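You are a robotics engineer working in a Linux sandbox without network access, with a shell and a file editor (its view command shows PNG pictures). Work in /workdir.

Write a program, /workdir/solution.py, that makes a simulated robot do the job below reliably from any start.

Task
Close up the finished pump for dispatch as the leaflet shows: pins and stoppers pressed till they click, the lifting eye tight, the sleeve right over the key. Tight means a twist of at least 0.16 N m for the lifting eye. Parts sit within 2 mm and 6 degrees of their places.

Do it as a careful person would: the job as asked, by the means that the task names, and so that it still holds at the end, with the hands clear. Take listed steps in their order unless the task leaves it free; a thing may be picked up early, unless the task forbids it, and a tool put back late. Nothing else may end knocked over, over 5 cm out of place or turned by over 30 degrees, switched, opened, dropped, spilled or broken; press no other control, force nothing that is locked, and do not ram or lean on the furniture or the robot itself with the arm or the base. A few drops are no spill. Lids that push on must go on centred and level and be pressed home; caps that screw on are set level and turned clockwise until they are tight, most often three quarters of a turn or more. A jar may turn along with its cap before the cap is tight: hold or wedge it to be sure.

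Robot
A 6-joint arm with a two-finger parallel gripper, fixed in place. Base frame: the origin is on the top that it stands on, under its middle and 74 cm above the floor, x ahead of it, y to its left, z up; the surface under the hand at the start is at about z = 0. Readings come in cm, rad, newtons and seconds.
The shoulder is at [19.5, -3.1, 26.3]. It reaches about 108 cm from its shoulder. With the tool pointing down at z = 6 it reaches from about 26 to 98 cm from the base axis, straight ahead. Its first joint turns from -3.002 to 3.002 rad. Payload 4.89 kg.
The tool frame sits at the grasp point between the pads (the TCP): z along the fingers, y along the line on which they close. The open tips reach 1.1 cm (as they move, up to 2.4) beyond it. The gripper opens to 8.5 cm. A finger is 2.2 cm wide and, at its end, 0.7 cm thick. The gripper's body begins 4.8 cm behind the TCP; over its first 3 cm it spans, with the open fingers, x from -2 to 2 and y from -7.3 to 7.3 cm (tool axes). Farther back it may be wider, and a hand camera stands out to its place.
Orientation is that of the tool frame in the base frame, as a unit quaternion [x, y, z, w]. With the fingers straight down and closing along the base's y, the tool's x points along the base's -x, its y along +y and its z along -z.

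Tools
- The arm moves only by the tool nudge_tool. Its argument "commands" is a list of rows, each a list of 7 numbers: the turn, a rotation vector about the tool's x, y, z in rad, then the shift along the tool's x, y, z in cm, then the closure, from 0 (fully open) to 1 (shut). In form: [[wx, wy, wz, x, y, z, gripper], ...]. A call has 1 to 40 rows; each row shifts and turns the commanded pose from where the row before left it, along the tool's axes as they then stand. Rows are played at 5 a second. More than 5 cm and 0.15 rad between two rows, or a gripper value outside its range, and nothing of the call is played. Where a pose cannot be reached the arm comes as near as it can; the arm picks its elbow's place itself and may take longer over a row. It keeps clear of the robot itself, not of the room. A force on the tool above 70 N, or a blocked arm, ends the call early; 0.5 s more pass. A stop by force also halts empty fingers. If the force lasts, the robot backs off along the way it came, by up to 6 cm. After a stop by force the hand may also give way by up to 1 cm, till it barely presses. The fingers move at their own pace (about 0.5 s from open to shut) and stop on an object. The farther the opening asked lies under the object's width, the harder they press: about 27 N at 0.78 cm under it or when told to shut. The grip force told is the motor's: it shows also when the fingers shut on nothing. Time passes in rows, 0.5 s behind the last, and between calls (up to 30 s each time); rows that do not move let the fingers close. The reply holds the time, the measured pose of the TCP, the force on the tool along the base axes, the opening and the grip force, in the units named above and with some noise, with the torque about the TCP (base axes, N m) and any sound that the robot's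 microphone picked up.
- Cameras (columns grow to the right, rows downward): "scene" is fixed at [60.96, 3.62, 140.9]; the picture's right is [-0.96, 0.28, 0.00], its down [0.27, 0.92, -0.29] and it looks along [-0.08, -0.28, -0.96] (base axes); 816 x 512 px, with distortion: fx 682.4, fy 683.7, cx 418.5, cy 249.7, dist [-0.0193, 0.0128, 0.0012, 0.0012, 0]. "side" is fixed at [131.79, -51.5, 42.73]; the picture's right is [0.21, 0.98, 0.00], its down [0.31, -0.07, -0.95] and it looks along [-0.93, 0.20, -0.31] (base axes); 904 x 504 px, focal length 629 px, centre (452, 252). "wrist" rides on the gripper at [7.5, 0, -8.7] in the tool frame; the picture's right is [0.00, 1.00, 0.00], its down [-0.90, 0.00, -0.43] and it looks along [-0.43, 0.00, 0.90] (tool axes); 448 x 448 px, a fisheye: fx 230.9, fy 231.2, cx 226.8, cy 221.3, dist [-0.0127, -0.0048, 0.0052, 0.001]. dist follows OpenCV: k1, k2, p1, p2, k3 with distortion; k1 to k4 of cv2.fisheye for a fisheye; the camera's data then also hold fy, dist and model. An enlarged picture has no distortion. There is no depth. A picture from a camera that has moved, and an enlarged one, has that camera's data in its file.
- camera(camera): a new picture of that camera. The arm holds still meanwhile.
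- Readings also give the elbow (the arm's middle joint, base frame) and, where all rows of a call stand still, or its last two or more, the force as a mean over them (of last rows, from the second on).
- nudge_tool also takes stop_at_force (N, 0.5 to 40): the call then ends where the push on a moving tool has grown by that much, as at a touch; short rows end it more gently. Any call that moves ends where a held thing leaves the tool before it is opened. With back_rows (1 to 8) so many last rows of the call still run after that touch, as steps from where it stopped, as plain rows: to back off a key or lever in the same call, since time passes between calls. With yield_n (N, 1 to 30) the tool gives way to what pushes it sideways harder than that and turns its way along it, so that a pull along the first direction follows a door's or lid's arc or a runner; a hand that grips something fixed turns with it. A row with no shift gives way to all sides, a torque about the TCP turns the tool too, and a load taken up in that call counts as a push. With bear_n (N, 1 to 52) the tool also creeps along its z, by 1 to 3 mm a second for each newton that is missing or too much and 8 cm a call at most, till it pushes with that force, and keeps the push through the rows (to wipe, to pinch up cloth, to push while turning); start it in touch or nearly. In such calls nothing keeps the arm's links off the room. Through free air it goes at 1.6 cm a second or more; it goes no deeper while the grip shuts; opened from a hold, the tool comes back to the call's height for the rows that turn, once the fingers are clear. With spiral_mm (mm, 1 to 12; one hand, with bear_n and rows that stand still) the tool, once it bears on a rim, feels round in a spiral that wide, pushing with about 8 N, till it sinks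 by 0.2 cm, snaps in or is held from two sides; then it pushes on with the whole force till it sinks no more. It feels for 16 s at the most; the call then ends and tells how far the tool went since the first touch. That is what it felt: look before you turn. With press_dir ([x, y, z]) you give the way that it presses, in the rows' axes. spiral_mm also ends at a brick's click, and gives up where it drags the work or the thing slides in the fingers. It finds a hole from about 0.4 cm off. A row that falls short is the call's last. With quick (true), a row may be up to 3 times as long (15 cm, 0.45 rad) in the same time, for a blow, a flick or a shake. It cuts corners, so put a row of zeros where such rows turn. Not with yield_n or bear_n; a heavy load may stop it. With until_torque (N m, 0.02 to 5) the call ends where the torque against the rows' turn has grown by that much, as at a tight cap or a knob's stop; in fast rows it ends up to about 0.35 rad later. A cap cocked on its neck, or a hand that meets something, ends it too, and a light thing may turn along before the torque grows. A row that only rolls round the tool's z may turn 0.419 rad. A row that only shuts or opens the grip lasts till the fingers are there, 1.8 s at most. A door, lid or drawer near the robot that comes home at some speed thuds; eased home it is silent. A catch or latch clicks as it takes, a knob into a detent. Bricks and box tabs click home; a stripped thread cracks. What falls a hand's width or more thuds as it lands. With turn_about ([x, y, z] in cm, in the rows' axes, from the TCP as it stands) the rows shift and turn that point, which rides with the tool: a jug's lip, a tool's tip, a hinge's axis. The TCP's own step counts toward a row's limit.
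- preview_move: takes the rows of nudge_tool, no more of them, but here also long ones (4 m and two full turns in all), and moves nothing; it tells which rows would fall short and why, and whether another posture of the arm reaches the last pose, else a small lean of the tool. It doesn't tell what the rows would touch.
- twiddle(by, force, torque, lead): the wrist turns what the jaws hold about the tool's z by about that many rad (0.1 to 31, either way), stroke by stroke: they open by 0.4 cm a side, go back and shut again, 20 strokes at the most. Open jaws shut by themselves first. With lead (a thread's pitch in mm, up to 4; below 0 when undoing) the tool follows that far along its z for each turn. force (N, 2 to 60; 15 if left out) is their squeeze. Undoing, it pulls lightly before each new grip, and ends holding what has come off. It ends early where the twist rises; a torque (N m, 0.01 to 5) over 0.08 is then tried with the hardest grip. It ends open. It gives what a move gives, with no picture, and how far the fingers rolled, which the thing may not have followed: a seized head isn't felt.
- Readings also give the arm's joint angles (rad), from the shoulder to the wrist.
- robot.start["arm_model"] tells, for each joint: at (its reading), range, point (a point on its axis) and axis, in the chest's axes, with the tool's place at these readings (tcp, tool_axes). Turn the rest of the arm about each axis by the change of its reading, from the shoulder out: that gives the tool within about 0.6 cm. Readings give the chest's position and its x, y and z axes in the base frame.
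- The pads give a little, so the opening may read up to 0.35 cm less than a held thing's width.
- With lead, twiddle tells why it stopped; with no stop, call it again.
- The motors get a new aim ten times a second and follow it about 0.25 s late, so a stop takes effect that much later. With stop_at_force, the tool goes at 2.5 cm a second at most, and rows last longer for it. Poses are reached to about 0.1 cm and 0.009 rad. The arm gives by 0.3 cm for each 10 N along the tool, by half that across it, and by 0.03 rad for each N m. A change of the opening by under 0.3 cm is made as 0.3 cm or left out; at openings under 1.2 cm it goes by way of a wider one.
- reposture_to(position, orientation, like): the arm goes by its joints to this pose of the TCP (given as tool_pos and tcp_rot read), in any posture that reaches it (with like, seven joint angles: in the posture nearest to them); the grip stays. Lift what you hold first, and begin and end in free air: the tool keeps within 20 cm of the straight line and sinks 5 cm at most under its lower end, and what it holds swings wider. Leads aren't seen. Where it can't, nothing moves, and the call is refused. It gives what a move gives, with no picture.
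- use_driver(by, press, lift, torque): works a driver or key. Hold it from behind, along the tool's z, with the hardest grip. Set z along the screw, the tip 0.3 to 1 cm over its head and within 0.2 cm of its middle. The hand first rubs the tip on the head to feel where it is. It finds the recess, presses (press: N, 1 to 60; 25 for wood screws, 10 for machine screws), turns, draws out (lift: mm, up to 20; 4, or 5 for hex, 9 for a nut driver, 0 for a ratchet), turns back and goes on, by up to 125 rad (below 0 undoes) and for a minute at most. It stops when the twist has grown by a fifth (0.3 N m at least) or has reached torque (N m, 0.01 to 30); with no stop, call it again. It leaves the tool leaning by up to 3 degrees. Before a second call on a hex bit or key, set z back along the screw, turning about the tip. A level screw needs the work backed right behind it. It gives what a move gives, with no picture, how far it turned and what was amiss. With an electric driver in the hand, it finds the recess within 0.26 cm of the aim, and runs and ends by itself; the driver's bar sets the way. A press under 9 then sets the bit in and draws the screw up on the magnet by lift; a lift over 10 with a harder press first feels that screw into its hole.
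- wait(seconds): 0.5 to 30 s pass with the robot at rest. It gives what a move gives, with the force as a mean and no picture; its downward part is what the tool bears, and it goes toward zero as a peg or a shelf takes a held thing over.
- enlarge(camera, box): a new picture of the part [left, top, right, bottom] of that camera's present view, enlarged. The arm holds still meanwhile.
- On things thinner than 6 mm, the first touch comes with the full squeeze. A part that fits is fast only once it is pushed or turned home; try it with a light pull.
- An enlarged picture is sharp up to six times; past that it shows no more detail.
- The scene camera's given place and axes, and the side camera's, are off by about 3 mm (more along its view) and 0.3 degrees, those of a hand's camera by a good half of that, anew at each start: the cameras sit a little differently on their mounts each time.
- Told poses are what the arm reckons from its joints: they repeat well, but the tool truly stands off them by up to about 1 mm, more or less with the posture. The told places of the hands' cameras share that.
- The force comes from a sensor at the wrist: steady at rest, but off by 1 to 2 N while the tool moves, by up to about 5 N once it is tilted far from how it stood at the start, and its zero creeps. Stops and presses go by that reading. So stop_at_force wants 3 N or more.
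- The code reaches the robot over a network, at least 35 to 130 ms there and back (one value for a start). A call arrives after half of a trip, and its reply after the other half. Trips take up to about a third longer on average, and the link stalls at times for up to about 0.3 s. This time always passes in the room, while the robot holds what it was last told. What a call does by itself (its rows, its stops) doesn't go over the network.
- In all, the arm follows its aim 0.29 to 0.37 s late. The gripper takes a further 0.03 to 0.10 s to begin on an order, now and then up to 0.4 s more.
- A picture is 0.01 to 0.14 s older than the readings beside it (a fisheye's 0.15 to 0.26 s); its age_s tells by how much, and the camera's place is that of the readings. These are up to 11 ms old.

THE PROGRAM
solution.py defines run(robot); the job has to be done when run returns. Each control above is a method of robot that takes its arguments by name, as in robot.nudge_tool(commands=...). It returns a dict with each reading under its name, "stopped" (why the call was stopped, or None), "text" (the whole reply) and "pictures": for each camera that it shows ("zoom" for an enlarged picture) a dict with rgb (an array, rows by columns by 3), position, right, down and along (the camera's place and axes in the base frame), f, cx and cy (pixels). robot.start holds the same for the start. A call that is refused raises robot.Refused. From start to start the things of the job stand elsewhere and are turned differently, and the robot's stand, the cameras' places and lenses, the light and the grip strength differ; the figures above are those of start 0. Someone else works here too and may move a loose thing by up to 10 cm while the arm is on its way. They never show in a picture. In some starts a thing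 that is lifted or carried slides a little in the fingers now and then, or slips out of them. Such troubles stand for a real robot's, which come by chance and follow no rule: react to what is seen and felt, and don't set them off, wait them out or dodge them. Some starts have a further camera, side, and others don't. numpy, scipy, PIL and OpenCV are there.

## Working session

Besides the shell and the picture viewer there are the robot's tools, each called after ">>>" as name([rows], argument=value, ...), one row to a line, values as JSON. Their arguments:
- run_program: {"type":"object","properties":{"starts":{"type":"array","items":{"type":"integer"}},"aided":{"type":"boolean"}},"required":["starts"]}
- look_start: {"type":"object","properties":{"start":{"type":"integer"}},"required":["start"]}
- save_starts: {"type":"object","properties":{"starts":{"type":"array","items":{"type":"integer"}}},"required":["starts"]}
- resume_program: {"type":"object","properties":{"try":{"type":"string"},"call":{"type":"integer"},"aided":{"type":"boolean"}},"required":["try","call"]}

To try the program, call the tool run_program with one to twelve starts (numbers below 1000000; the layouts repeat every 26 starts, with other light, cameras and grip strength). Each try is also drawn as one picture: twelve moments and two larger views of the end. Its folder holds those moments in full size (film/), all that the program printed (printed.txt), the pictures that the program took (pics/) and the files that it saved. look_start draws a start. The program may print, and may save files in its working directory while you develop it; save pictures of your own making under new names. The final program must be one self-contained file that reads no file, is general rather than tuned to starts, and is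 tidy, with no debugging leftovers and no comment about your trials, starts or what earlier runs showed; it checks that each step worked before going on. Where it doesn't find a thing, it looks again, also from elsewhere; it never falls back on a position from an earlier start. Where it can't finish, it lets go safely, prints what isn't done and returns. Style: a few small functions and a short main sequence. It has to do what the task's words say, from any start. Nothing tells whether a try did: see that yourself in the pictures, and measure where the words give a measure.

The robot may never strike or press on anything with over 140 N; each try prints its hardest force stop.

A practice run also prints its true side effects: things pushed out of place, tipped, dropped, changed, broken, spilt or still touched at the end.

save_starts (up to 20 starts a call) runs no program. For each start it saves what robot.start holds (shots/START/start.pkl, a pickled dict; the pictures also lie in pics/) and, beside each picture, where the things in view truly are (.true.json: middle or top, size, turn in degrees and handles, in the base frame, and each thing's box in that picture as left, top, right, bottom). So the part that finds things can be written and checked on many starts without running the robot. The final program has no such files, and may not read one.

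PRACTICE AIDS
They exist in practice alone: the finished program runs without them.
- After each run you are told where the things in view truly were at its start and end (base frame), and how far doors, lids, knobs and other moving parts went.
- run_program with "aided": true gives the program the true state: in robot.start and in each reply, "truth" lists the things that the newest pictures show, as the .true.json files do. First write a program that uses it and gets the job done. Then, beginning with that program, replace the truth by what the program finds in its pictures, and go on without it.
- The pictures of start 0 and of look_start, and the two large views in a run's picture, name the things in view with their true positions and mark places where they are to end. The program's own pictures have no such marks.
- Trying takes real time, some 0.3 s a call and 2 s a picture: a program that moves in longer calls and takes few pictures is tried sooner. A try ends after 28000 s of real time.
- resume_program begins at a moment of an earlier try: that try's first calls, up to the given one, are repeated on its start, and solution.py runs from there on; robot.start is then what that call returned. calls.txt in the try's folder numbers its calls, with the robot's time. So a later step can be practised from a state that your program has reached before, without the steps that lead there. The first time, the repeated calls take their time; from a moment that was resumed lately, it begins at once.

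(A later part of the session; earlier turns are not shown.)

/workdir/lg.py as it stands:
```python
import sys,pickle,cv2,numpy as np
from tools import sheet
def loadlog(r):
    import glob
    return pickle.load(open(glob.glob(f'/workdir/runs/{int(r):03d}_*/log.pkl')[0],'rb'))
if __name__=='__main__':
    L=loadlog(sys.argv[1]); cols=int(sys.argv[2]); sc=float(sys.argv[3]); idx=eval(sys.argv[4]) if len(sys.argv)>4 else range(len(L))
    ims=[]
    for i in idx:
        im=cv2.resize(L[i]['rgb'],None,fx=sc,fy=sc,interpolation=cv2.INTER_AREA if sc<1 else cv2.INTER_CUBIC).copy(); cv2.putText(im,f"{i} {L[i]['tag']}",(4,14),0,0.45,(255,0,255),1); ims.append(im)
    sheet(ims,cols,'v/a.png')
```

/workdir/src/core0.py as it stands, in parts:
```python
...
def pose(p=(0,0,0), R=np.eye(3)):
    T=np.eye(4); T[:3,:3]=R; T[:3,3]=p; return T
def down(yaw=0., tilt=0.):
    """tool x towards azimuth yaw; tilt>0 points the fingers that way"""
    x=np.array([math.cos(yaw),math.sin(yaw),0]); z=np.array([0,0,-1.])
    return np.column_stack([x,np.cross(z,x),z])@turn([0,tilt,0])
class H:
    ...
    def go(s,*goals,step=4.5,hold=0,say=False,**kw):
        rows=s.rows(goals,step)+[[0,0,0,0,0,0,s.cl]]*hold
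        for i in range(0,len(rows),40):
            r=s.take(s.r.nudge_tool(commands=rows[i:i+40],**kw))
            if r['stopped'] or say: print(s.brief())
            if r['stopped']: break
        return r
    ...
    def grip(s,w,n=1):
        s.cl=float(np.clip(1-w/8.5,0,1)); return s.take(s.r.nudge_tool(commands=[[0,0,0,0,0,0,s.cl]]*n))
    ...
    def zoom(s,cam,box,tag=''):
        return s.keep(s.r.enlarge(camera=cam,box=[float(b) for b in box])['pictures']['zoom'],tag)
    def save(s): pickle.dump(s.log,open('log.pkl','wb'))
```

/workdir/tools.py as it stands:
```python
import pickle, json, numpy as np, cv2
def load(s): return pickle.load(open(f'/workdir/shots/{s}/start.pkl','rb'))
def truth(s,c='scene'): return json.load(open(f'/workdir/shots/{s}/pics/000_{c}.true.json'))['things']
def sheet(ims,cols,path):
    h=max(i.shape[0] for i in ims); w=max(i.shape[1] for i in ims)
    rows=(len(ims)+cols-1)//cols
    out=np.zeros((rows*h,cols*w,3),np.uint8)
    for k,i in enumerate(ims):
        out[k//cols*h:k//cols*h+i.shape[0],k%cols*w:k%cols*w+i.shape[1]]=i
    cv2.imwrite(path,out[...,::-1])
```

View /workdir/v/a.png

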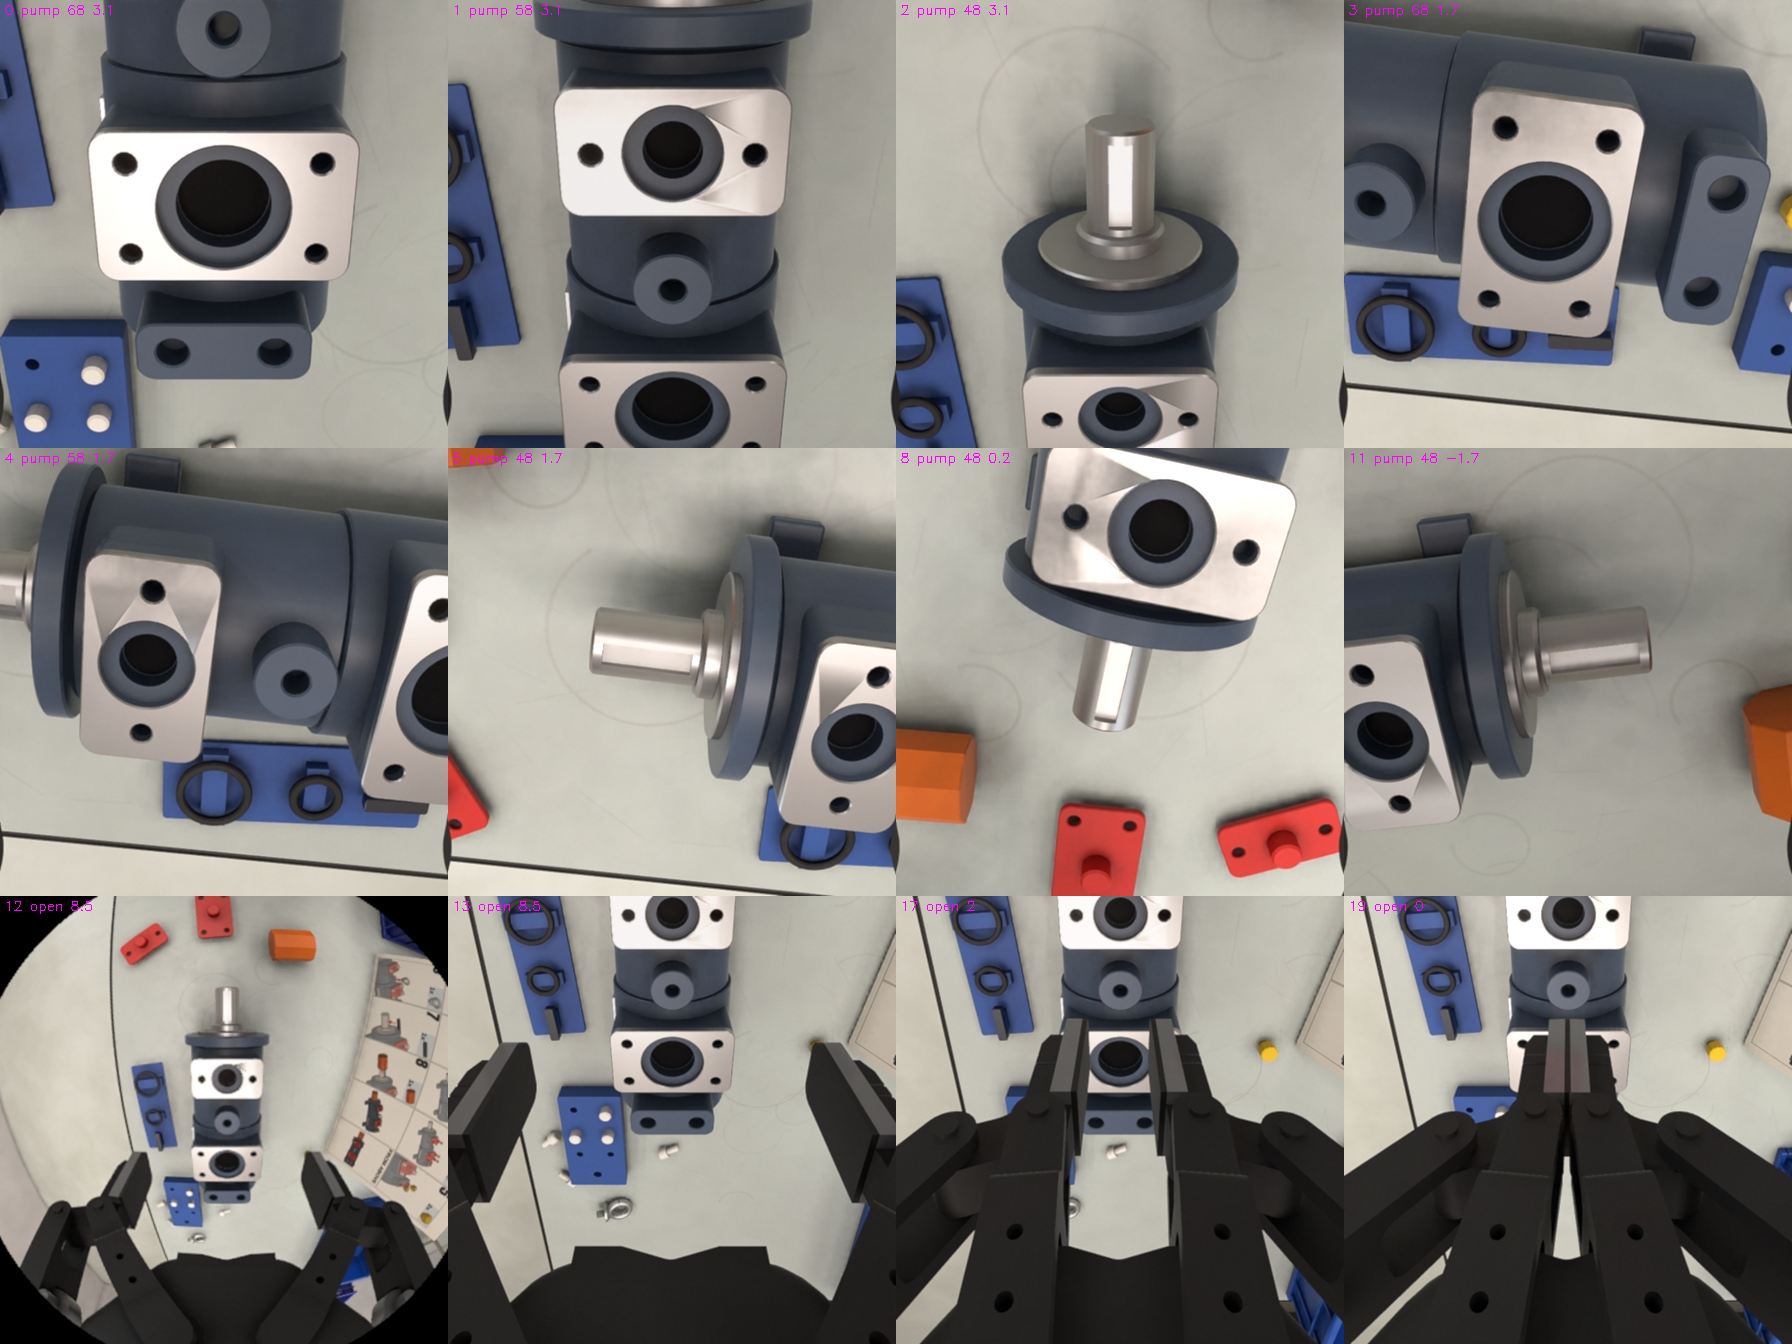

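```bash
cd /workdir; cat >> tools.py <<'E'
def proj(p,P):
    d=np.asarray(P,float)-p['position']; z=d@p['along']; x=d@p['right']/z; y=d@p['down']/z
    if p.get('model')=='fisheye':
        r=np.hypot(x,y)+1e-9; t=np.arctan2(r*np.abs(z),z); k=p['dist']; s=t*(1+k[0]*t**2+k[1]*t**4+k[2]*t**6+k[3]*t**8)/r*np.sign(z); x,y=x*s,y*s
    elif 'dist' in p:
        k1,k2,p1,p2,k3=p['dist']; r=x*x+y*y; s=1+k1*r+k2*r*r+k3*r**3
        x,y=x*s+2*p1*x*y+p2*(r+2*x*x),y*s+p1*(r+2*y*y)+2*p2*x*y
    return np.stack([p['cx']+p['f']*x,p['cy']+p.get('fy',p['f'])*y],-1)
def ortho(p,o,ex,ey,u0,u1,v0,v1,res,grid=1):
    us=np.arange(u0,u1,res); vs=np.arange(v1,v0,-res)
    P=np.array(o)+us[None,:,None]*np.array(ex)+vs[:,None,None]*np.array(ey)
    uv=(proj(p,P)-0.5).astype(np.float32)
    im=cv2.remap(p['rgb'],uv[...,0],uv[...,1],cv2.INTER_CUBIC)
    if grid:
        ov=im.copy()
        for u in np.arange(np.ceil(u0),u1,grid):
            c=int(round((u-u0)/res)); cv2.line(ov,(c,0),(c,len(vs)),(0,255,0),1); cv2.putText(im,f'{u:g}',(c+2,12),0,0.4,(255,0,255),1); cv2.putText(ov,f'{u:g}',(c+2,12),0,0.4,(255,0,255),1)
        for v in np.arange(np.ceil(v0),v1,grid):
            r=int(round((v1-v)/res)); cv2.line(ov,(0,r),(len(us),r),(0,255,0),1); cv2.putText(im,f'{v:g}',(2,r-2),0,0.4,(255,0,255),1); cv2.putText(ov,f'{v:g}',(2,r-2),0,0.4,(255,0,255),1)
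        im=cv2.addWeighted(im,0.7,ov,0.3,0)
    return im
E
python3 -c "
from tools import *; from lg import loadlog
L=loadlog(5)
X,Y=[1,0,0],[0,1,0]
sheet([ortho(L[3],[60,-9.5,13.2],X,Y,1,17,-6,6,0.02),ortho(L[9],[60,-9.5,13.2],X,Y,1,17,-6,6,0.02),ortho(L[4],[60,-9.5,13.2],X,Y,-10,6,-6,6,0.02),ortho(L[2],[60,-9.5,7.7],X,Y,-18,-2,-6,6,0.02)],2,'v/a.png')
"
```

```text
(no output)
```

View /workdir/v/a.png

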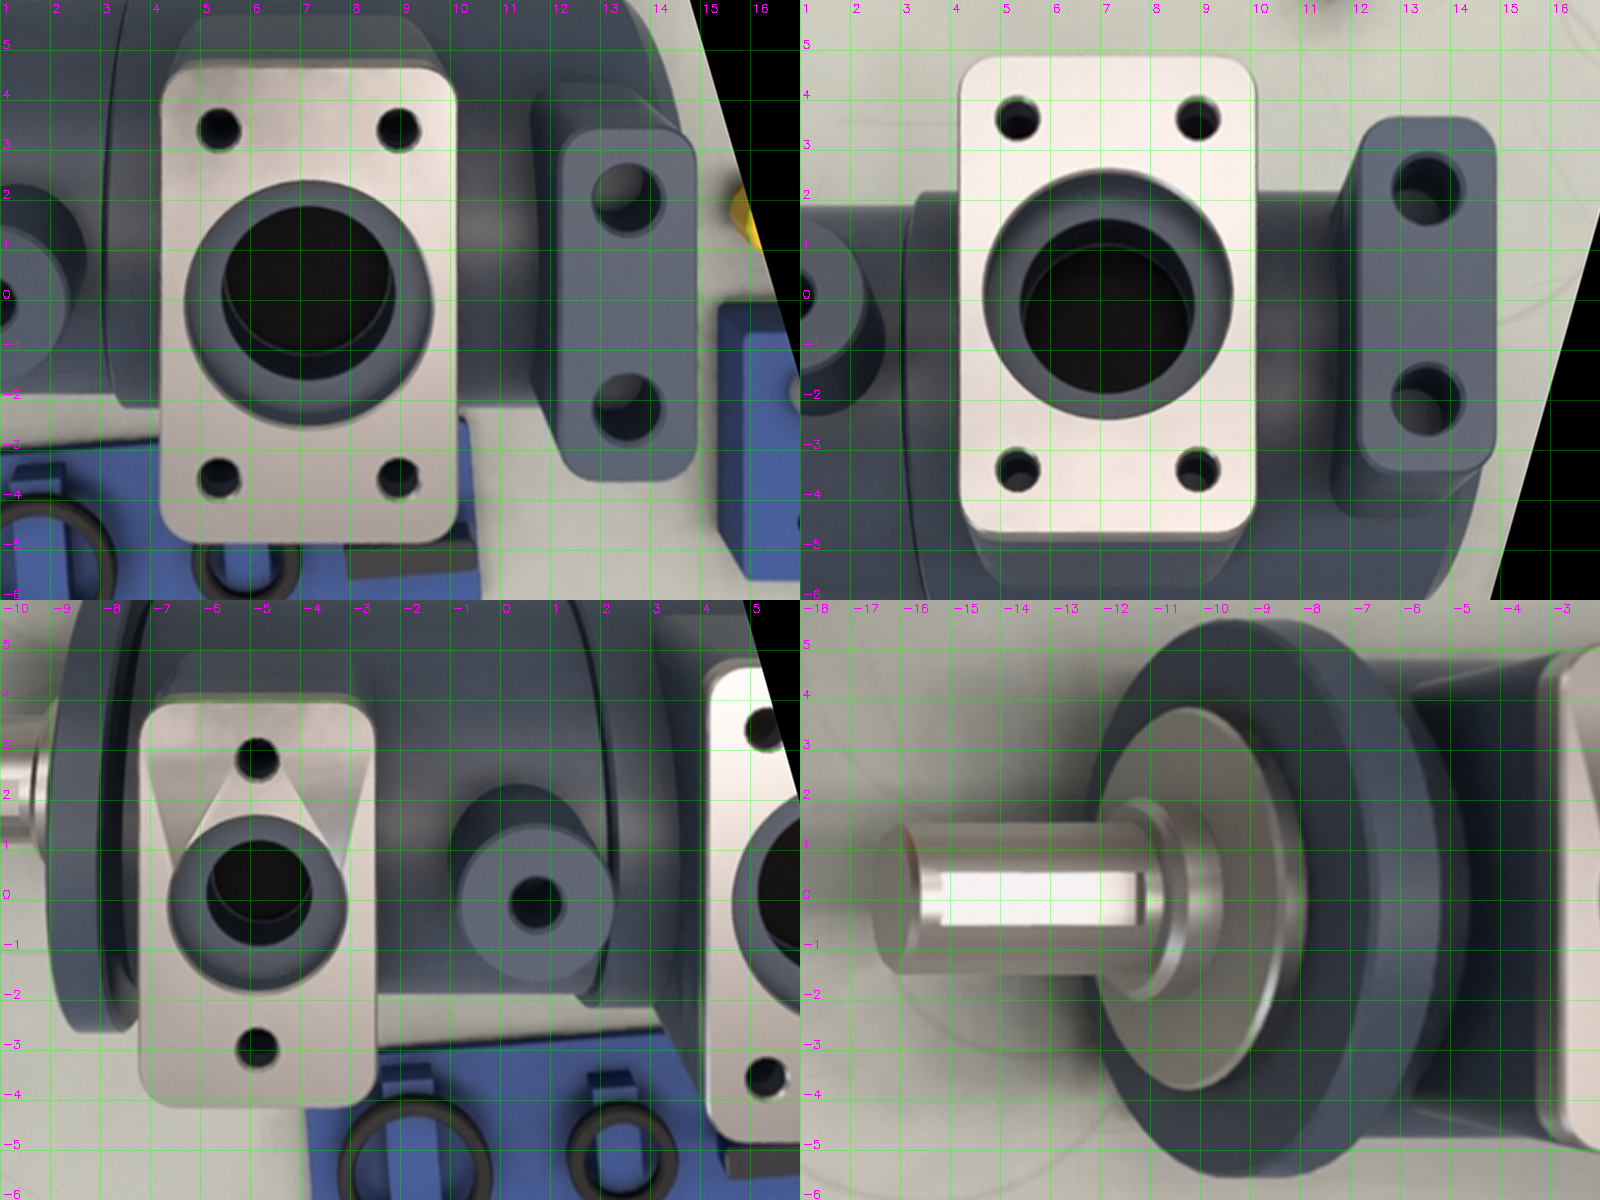

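```bash
cd /workdir; cat > ef.py <<'E'
import numpy as np, cv2, math
from tools import proj
from scipy.spatial.transform import Rotation
def turn(v): return Rotation.from_rotvec(v).as_matrix()
def segs(P):
    P=np.asarray(P,float); return np.stack([P[:-1],P[1:]],1)
def circle(c,r,n=32,u=(1,0,0),v=(0,1,0),a0=0,a1=2*math.pi):
    a=np.linspace(a0,a1,n+1)[:,None]; r=r/math.cos((a1-a0)/n/2)
    return segs(np.array(c)+r*(np.cos(a)*u+np.sin(a)*v))
def line(a,b,n=10): return segs(np.linspace(a,b,n+1))
def smooth(p):
    if 'sm' not in p: p['sm']=cv2.GaussianBlur(p['rgb'].astype(np.float32),(0,0),0.8)
    return p['sm']
def edges(p,uv,reach):
    mid=uv.mean(1); t=uv[:,1]-uv[:,0]; t/=np.linalg.norm(t,axis=1,keepdims=True)+1e-9; n=np.stack([-t[:,1],t[:,0]],1)
    s=np.arange(-reach-1,reach+1.01,0.5)
    Q=(mid[:,None]+s[None,:,None]*n[:,None]-0.5).astype(np.float32)
    prof=cv2.remap(smooth(p),Q[...,0],Q[...,1],cv2.INTER_LINEAR,borderMode=cv2.BORDER_REPLICATE)
    g=np.linalg.norm(prof[:,2:]-prof[:,:-2],axis=2); s=s[1:-1]
    peak=(g[:,1:-1]>=g[:,:-2])&(g[:,1:-1]>=g[:,2:])
    k=np.argmax(peak*g[:,1:-1]*np.exp(-0.5*(s[1:-1]/reach*1.2)**2),1)+1; i=np.arange(len(k))
    a,b,c=g[i,k-1],g[i,k],g[i,k+1]
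    off=s[k]+0.5*np.clip(0.5*(a-c)/(a-2*b+c-1e-6),-1,1)
    h,w=p['rgb'].shape[:2]
    ok=(mid[:,0]>2)&(mid[:,1]>2)&(mid[:,0]<w-2)&(mid[:,1]<h-2)&peak[i,k-1]
    return mid+off[:,None]*n,n,ok*np.clip((b-2)/8,0,1)
def fit(draw,x,pics,sigma,reaches=(8,5,3,2,2)):
    x=np.array(x,float); x0=x.copy(); sigma=np.array(sigma,float)
    for reach in reaches:
        found=[edges(p,draw(x,p),reach) for p in pics]
        E,N,W=[np.concatenate(a) for a in zip(*found)]
        def res(x): return ((np.concatenate([draw(x,p).mean(1) for p in pics])-E)*N).sum(1)
        r=res(x); J=np.stack([(res(x+d)-r)/1e-4 for d in 1e-4*np.eye(len(x))],1); dx=np.zeros(len(x))
        for it in range(8):
            e=r+J@dx; w=W/(1+(e/max(0.5,reach/(2+it)))**2)**2/0.5**2
            Hh=J.T@(J*w[:,None])+np.diag(sigma**-2.)
            dx=-np.linalg.solve(Hh,J.T@(w*r)+(x-x0)/sigma**2)
        x+=dx
    e=res(x)
    return x,np.sqrt(np.diag(np.linalg.inv(Hh))),e,W
def overlay(p,uv,k=2):
    im=cv2.resize(p['rgb'],None,fx=k,fy=k,interpolation=cv2.INTER_CUBIC)
    for m in uv.mean(1):
        if np.all(np.abs(m)<5000): cv2.circle(im,tuple(np.round((m*k-0.5)*16).astype(int)),12,(0,255,0),-1,cv2.LINE_AA,4)
    return im
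def corrected(p,c):
    R=p['T'][:3,:3]; Q=turn(R@c[3:6]); q=dict(p); q['position']=p['position']+R@c[:3]
    for k in('right','down','along'): q[k]=Q@p[k]
    return q
E
cat > m1.py <<'E'
from ef import *; from lg import loadlog; from tools import sheet
L=loadlog(5)[:12]
for i,p in enumerate(L): p['i']=i
G=dict(X=60,Y=-9.5,yaw=0,ztop=13.2,lx=7.15,lr=2.48,hx=1.8,hy=3.5,hr=0.45,sx=-4.85,sr=1.8,shy=2.9,ex=0.75,ez=13.2,er=.58,eR=1.55,dx=13.55,dy=2.1,dr=.73,dz=13.2,lw=2.98,ll=4.77,sw=2.38,sl=4.07,sz=13.2,
  lri=1.75,lzi=12.6,sri=1.05,szi=12.6)
S={k:0.3 for k in G}; S['yaw']=0.02; S['lx']=1e-4; S['ztop']=0.3
names=list(G); n=len(names)
def draw(x,p):
    g=type('g',(),dict(zip(names,x))); c=x[n:n+6]; e=x[n+6+3*p['i']:n+9+3*p['i']]
    z=g.ztop
    A=[circle([g.lx,0,z],g.lr,48),circle([g.sx,0,g.sz],g.sr,40),circle([g.ex,0,g.ez],g.er,16),circle([g.ex,0,g.ez],g.eR,32),circle([g.lx,0,g.lzi],g.lri,32),circle([g.sx,0,g.szi],g.sri,32)]
    for s in(-1,1):
        A+=[circle([g.lx+t*g.hx,s*g.hy,z],g.hr,16) for t in(-1,1)]+[circle([g.sx,s*g.shy,g.sz],g.hr,16),circle([g.dx,s*g.dy,g.dz],g.dr,20)]
        A+=[line([g.lx+s*g.lw,-3.8,z],[g.lx+s*g.lw,3.8,z],20),line([g.lx-2,s*g.ll,z],[g.lx+2,s*g.ll,z]),line([g.sx+s*g.sw,-3.2,g.sz],[g.sx+s*g.sw,3.2,g.sz],20),line([g.sx-1.5,s*g.sl,g.sz],[g.sx+1.5,s*g.sl,g.sz])]
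    P=np.concatenate(A)@turn([0,0,g.yaw]).T+[g.X,g.Y,0]+e
    return proj(corrected(p,c),P)
x,sd,e,W=fit(draw,list(G.values())+[0]*(6+36),L,list(S.values())+[.2]*3+[.004]*3+[0.02]*36,(8,6,4,3,2,2))
for k,a,b in zip(names,x,sd): print(k,round(a,3),round(b,3),end='; ')
print('\ncam',x[n:n+6].round(4),sd[n:n+6].round(4)); print(x[n+6:].reshape(-1,3).round(3).T); print(np.median(np.abs(e[W>0.5])))
import pickle; pickle.dump(x[n:n+6],open('cam22.pkl','wb'))
sheet([overlay(L[i],draw(x,L[i])) for i in(3,4)],2,'v/a.png')
E
python3 m1.py
```

```text
X 59.996 0.009; Y -9.482 0.006; yaw -0.001 0.001; ztop 13.189 0.104; lx 7.15 0.0; lr 2.503 0.002; hx 1.8 0.002; hy 3.5 0.003; hr 0.441 0.001; sx -4.846 0.009; sr 1.804 0.002; shy 2.899 0.003; ex 0.752 0.005; ez 13.194 0.105; er 0.487 0.003; eR 1.524 0.002; dx 13.55 0.006; dy 2.101 0.003; dr 0.682 0.002; dz 13.086 0.105; lw 2.953 0.003; ll 4.739 0.004; sw 2.356 0.002; sl 4.039 0.004; sz 13.193 0.104; lri 1.783 0.002; lzi 12.677 0.105; sri 1.082 0.002; szi 12.68 0.105; 
cam [ 0.0689  0.0148 -0.0089  0.0003  0.0013  0.0012] [0.0138 0.0159 0.105  0.0005 0.0005 0.0007]
[[ 0.002  0.002 -0.01   0.01  -0.028  0.006 -0.005  0.008  0.006 -0.009
   0.015  0.002]
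 [ 0.018 -0.003 -0.005 -0.018 -0.015  0.023  0.002  0.013 -0.022 -0.003
   0.009  0.001]
 [ 0.006 -0.008 -0.032 -0.008 -0.001 -0.01  -0.003 -0.012  0.014  0.036
   0.017  0.001]]
0.1455692160062025
```

View /workdir/v/a.png

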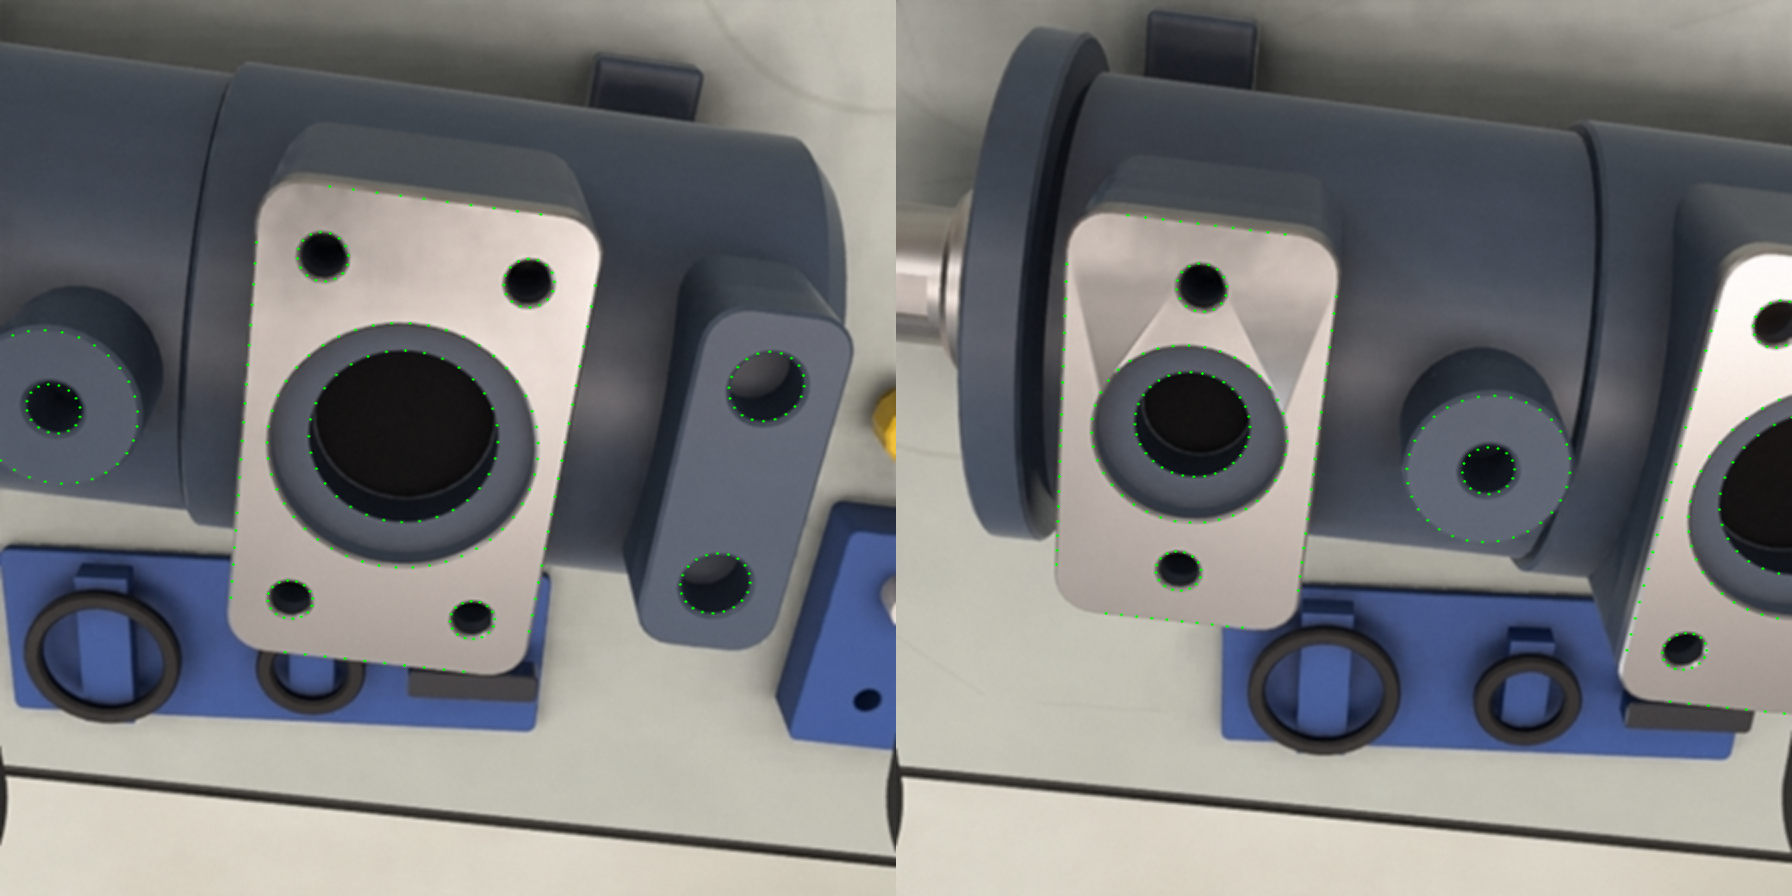

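```bash
cd /workdir
python3 -c "
from tools import *
for s in (7,):
  for t in truth(s): print(t['name'],t['centre'],t['yaw'],t['tilt'])
  d=load(s); print(d['joint angles'], d['pictures']['side']['position'], d['pictures']['side']['f'])
"
cat >> src/core0.py <<'E'
CAM=np.array([7.5,0,-8.7]); ALONG=np.array([-0.43,0,0.9028])
def view(target,dist,yaw,tilt=0.):
    R=down(yaw,tilt); return pose(np.array(target)-R@(CAM+ALONG*dist),R)
def box(z): h=224/z; return [226.8-h,221.3-h,226.8+h,221.3+h]
def proj(p,P):
    d=np.asarray(P,float)-p['position']; z=d@p['along']; x=d@p['right']/z; y=d@p['down']/z
    if p.get('model')=='fisheye':
        r=np.hypot(x,y)+1e-9; s=np.arctan(r)/r; x,y=x*s,y*s
    return np.stack([p['cx']+p['f']*x,p['cy']+p['f']*y],-1)
def at(h,cam,P,z,tag=''):
    p=dict(h.r.start['pictures'][cam])
    if cam=='wrist':
        R=h.T[:3,:3]; p.update(position=h.T[:3,3]+R@CAM,along=R@ALONG,right=R[:,1],down=R@[-.9028,0,-.43])
    u,v=proj(p,P); H_,W_=p['rgb'].shape[:2]
    u=np.clip(u,W_/2/z,W_-W_/2/z); v=np.clip(v,H_/2/z,H_-H_/2/z)
    return h.zoom(cam,[u-W_/2/z,v-H_/2/z,u+W_/2/z,v+H_/2/z],tag)
E
cat > src/e2.py <<'E'
def run(robot):
    h=H(robot)
    T={}
    for t in robot.start['truth']: T.setdefault(t['name'],[]).append(t)
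    try:
        for n in ['lifting eye','dust stopper','shaft sleeve','large port cover','small port cover','push pin','shaft key']:
            at(h,'side',T[n][0]['centre'],6,n)
        h.go(view([55,-5,13],28,math.pi))
        for tx,yaw in [(57,math.pi),(57,1.7),(43,1.7),(43,math.pi),(57,-1.7),(43,-1.7)]:
            h.go(view([tx,-4.5,13 if tx>50 else 9],26,yaw),hold=1); h.zoom('wrist',box(3 if tx>50 else 4),'pump')
        for n,i,yaws in [('shaft sleeve',0,[-1.7,math.pi]),('large port cover',0,[math.pi,1.7]),('small port seal',0,[1.7,math.pi,-2]),('lifting eye',0,[math.pi,2.2]),('dust stopper',0,[math.pi,2.2]),('small port cover',0,[math.pi,2.5])]:
            c=T[n][i]['centre']
            for yaw in yaws:
                h.go(view(c,32,yaw),hold=1); h.zoom('wrist',box(3.5 if 'seal' in n or 'eye' in n else 6),n)
        for yaw in [math.pi,2.4,1.57,0.8]:
            h.go(pose([70,-25,20],down(yaw)),hold=1)
            at(h,'side',[70,-25,32],1.7,'hand'); at(h,'side',[70,-25,22],4,'hand')
            h.grip(1.5,3)
    finally: h.save()
E
cat src/core0.py src/e2.py > solution.py
```

```text
large port seal [46.3, -15.4, 1.7] -11.0 0
large port cover [30.5, -13.1, 1.5] 153.0 0
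small port seal [52.6, -16.6, 1.7] -11.0 0
small port cover [55.0, 11.5, 1.5] -101.0 0
shaft key [57.5, -17.6, 1.9] -11.0 0
shaft sleeve [33.4, 6.5, 2.5] -98.0 0
push pin [63.6, -14.1, 0.7] 84.0 90
push pin [80.4, -20.8, 1.9] 1.0 0
push pin [84.2, -20.7, 1.9] 1.0 0
push pin [79.9, -9.9, 0.7] 128.0 90
push pin [69.0, -21.2, 0.7] -75.0 90
push pin [77.5, -0.7, 0.7] 131.0 90
dust stopper [71.4, 5.1, 1.1] 33.0 0
dust stopper [84.3, -0.3, 1.1] 3.0 0
lifting eye [88.0, -18.7, 3.6] 91.0 0
seal rest [51.4, -16.4, 0.7] -11.0 0
[-1.162, 0.04, 0.0, 1.841, 1.883, 1.573, -1.162] [136.54 -22.41  49.99] 581.0
```

>>> run_program(starts=[7], aided=true)

```text
start 7: the program ran to its end; ended at 66 s after 62 calls; force stops 0; side effects: none; picture: runs/006_start7/film.png
truly, at the start (base frame, cm): large port seal middle [46.3, -15.4, 1.7], turned -11.0 degrees; large port cover middle [30.5, -13.1, 1.5], turned 153.0 degrees; small port seal middle [52.6, -16.6, 1.7], turned -11.0 degrees; small port cover middle [55.0, 11.5, 1.5], turned -101.0 degrees; shaft key middle [57.5, -17.6, 1.9], turned -11.0 degrees; shaft sleeve middle [33.4, 6.5, 2.5], turned -98.0 degrees; push pin middle [63.6, -14.1, 0.7], turned 84.0 degrees; push pin middle [80.4, -20.8, 1.9], turned 1.0 degrees; push pin middle [84.2, -20.7, 1.9], turned 1.0 degrees; push pin middle [79.9, -9.9, 0.7], turned 128.0 degrees; push pin middle [69.0, -21.2, 0.7], turned -75.0 degrees; push pin middle [77.5, -0.7, 0.7], turned 131.0 degrees; dust stopper middle [71.4, 5.1, 1.1], turned 33.0 degrees; dust stopper middle [84.3, -0.3, 1.1], turned 3.0 degrees; lifting eye middle [88.0, -18.7, 3.6], turned 91.0 degrees; seal rest middle [51.4, -16.4, 0.7], turned -11.0 degrees
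truly, at the end (base frame, cm): large port seal middle [46.3, -15.4, 1.7], turned -11.0 degrees; large port cover middle [30.5, -13.1, 1.5], turned 153.0 degrees; small port seal middle [52.6, -16.6, 1.7], turned -11.0 degrees; small port cover middle [55.0, 11.5, 1.5], turned -101.0 degrees; shaft key middle [57.5, -17.6, 1.9], turned -11.0 degrees; shaft sleeve middle [33.4, 6.5, 2.5], turned -98.0 degrees; push pin middle [63.6, -14.1, 0.7], turned 84.0 degrees; push pin middle [80.4, -20.8, 1.9], turned 1.0 degrees; push pin middle [84.2, -20.7, 1.9], turned 1.0 degrees; push pin middle [79.9, -9.9, 0.7], turned 128.0 degrees; push pin middle [69.0, -21.2, 0.7], turned -75.0 degrees; push pin middle [77.5, -0.7, 0.7], turned 131.0 degrees; dust stopper middle [71.4, 5.1, 1.1], turned 33.0 degrees; dust stopper middle [84.3, -0.3, 1.1], turned 3.0 degrees; lifting eye middle [88.0, -18.7, 3.6], turned 91.0 degrees; pin stand middle [82.3, -18.7, 1.1], turned 1.0 degrees
```

```bash
cd /workdir; cat > m2.py <<'E'
from tools import *; from lg import loadlog
L=loadlog(6)
T={}
for t in truth(7): T.setdefault(t['name'],[]).append(t)
ims=[]
for i,(n,hw) in enumerate([('lifting eye',3.5),('dust stopper',2),('shaft sleeve',4.5),('large port cover',5),('small port cover',5),('push pin',2)]):
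    p=L[i]; c=np.array(T[n][0]['centre']); d=c-p['position']; d/=np.linalg.norm(d); ex=np.cross(d,[0,0,1]); ex/=np.linalg.norm(ex)
    print(n,np.degrees(np.arcsin(-d[2])))
    ims.append(ortho(p,[c[0],c[1],0],ex,[0,0,1],-hw,hw,c[2]-hw,c[2]+hw,hw/250))
sheet(ims,3,'v/b.png')
E
python3 m2.py; python3 lg.py 6 5 0.8 "[8,9,10,13,14,15,16,17,18,20,21,22,23,24,25]"; python3 - <<'E'
import cv2
from lg import *
L=loadlog(6); sheet([p['rgb'][:,252:652] for p in L if p['tag']=='hand'],4,'v/c.png')
E
```

```text
lifting eye 43.61922838817061
dust stopper 34.660278399214114
shaft sleeve 23.910333911892607
large port cover 24.490591808874697
small port cover 28.770673973850126
push pin 33.87810219022122
```

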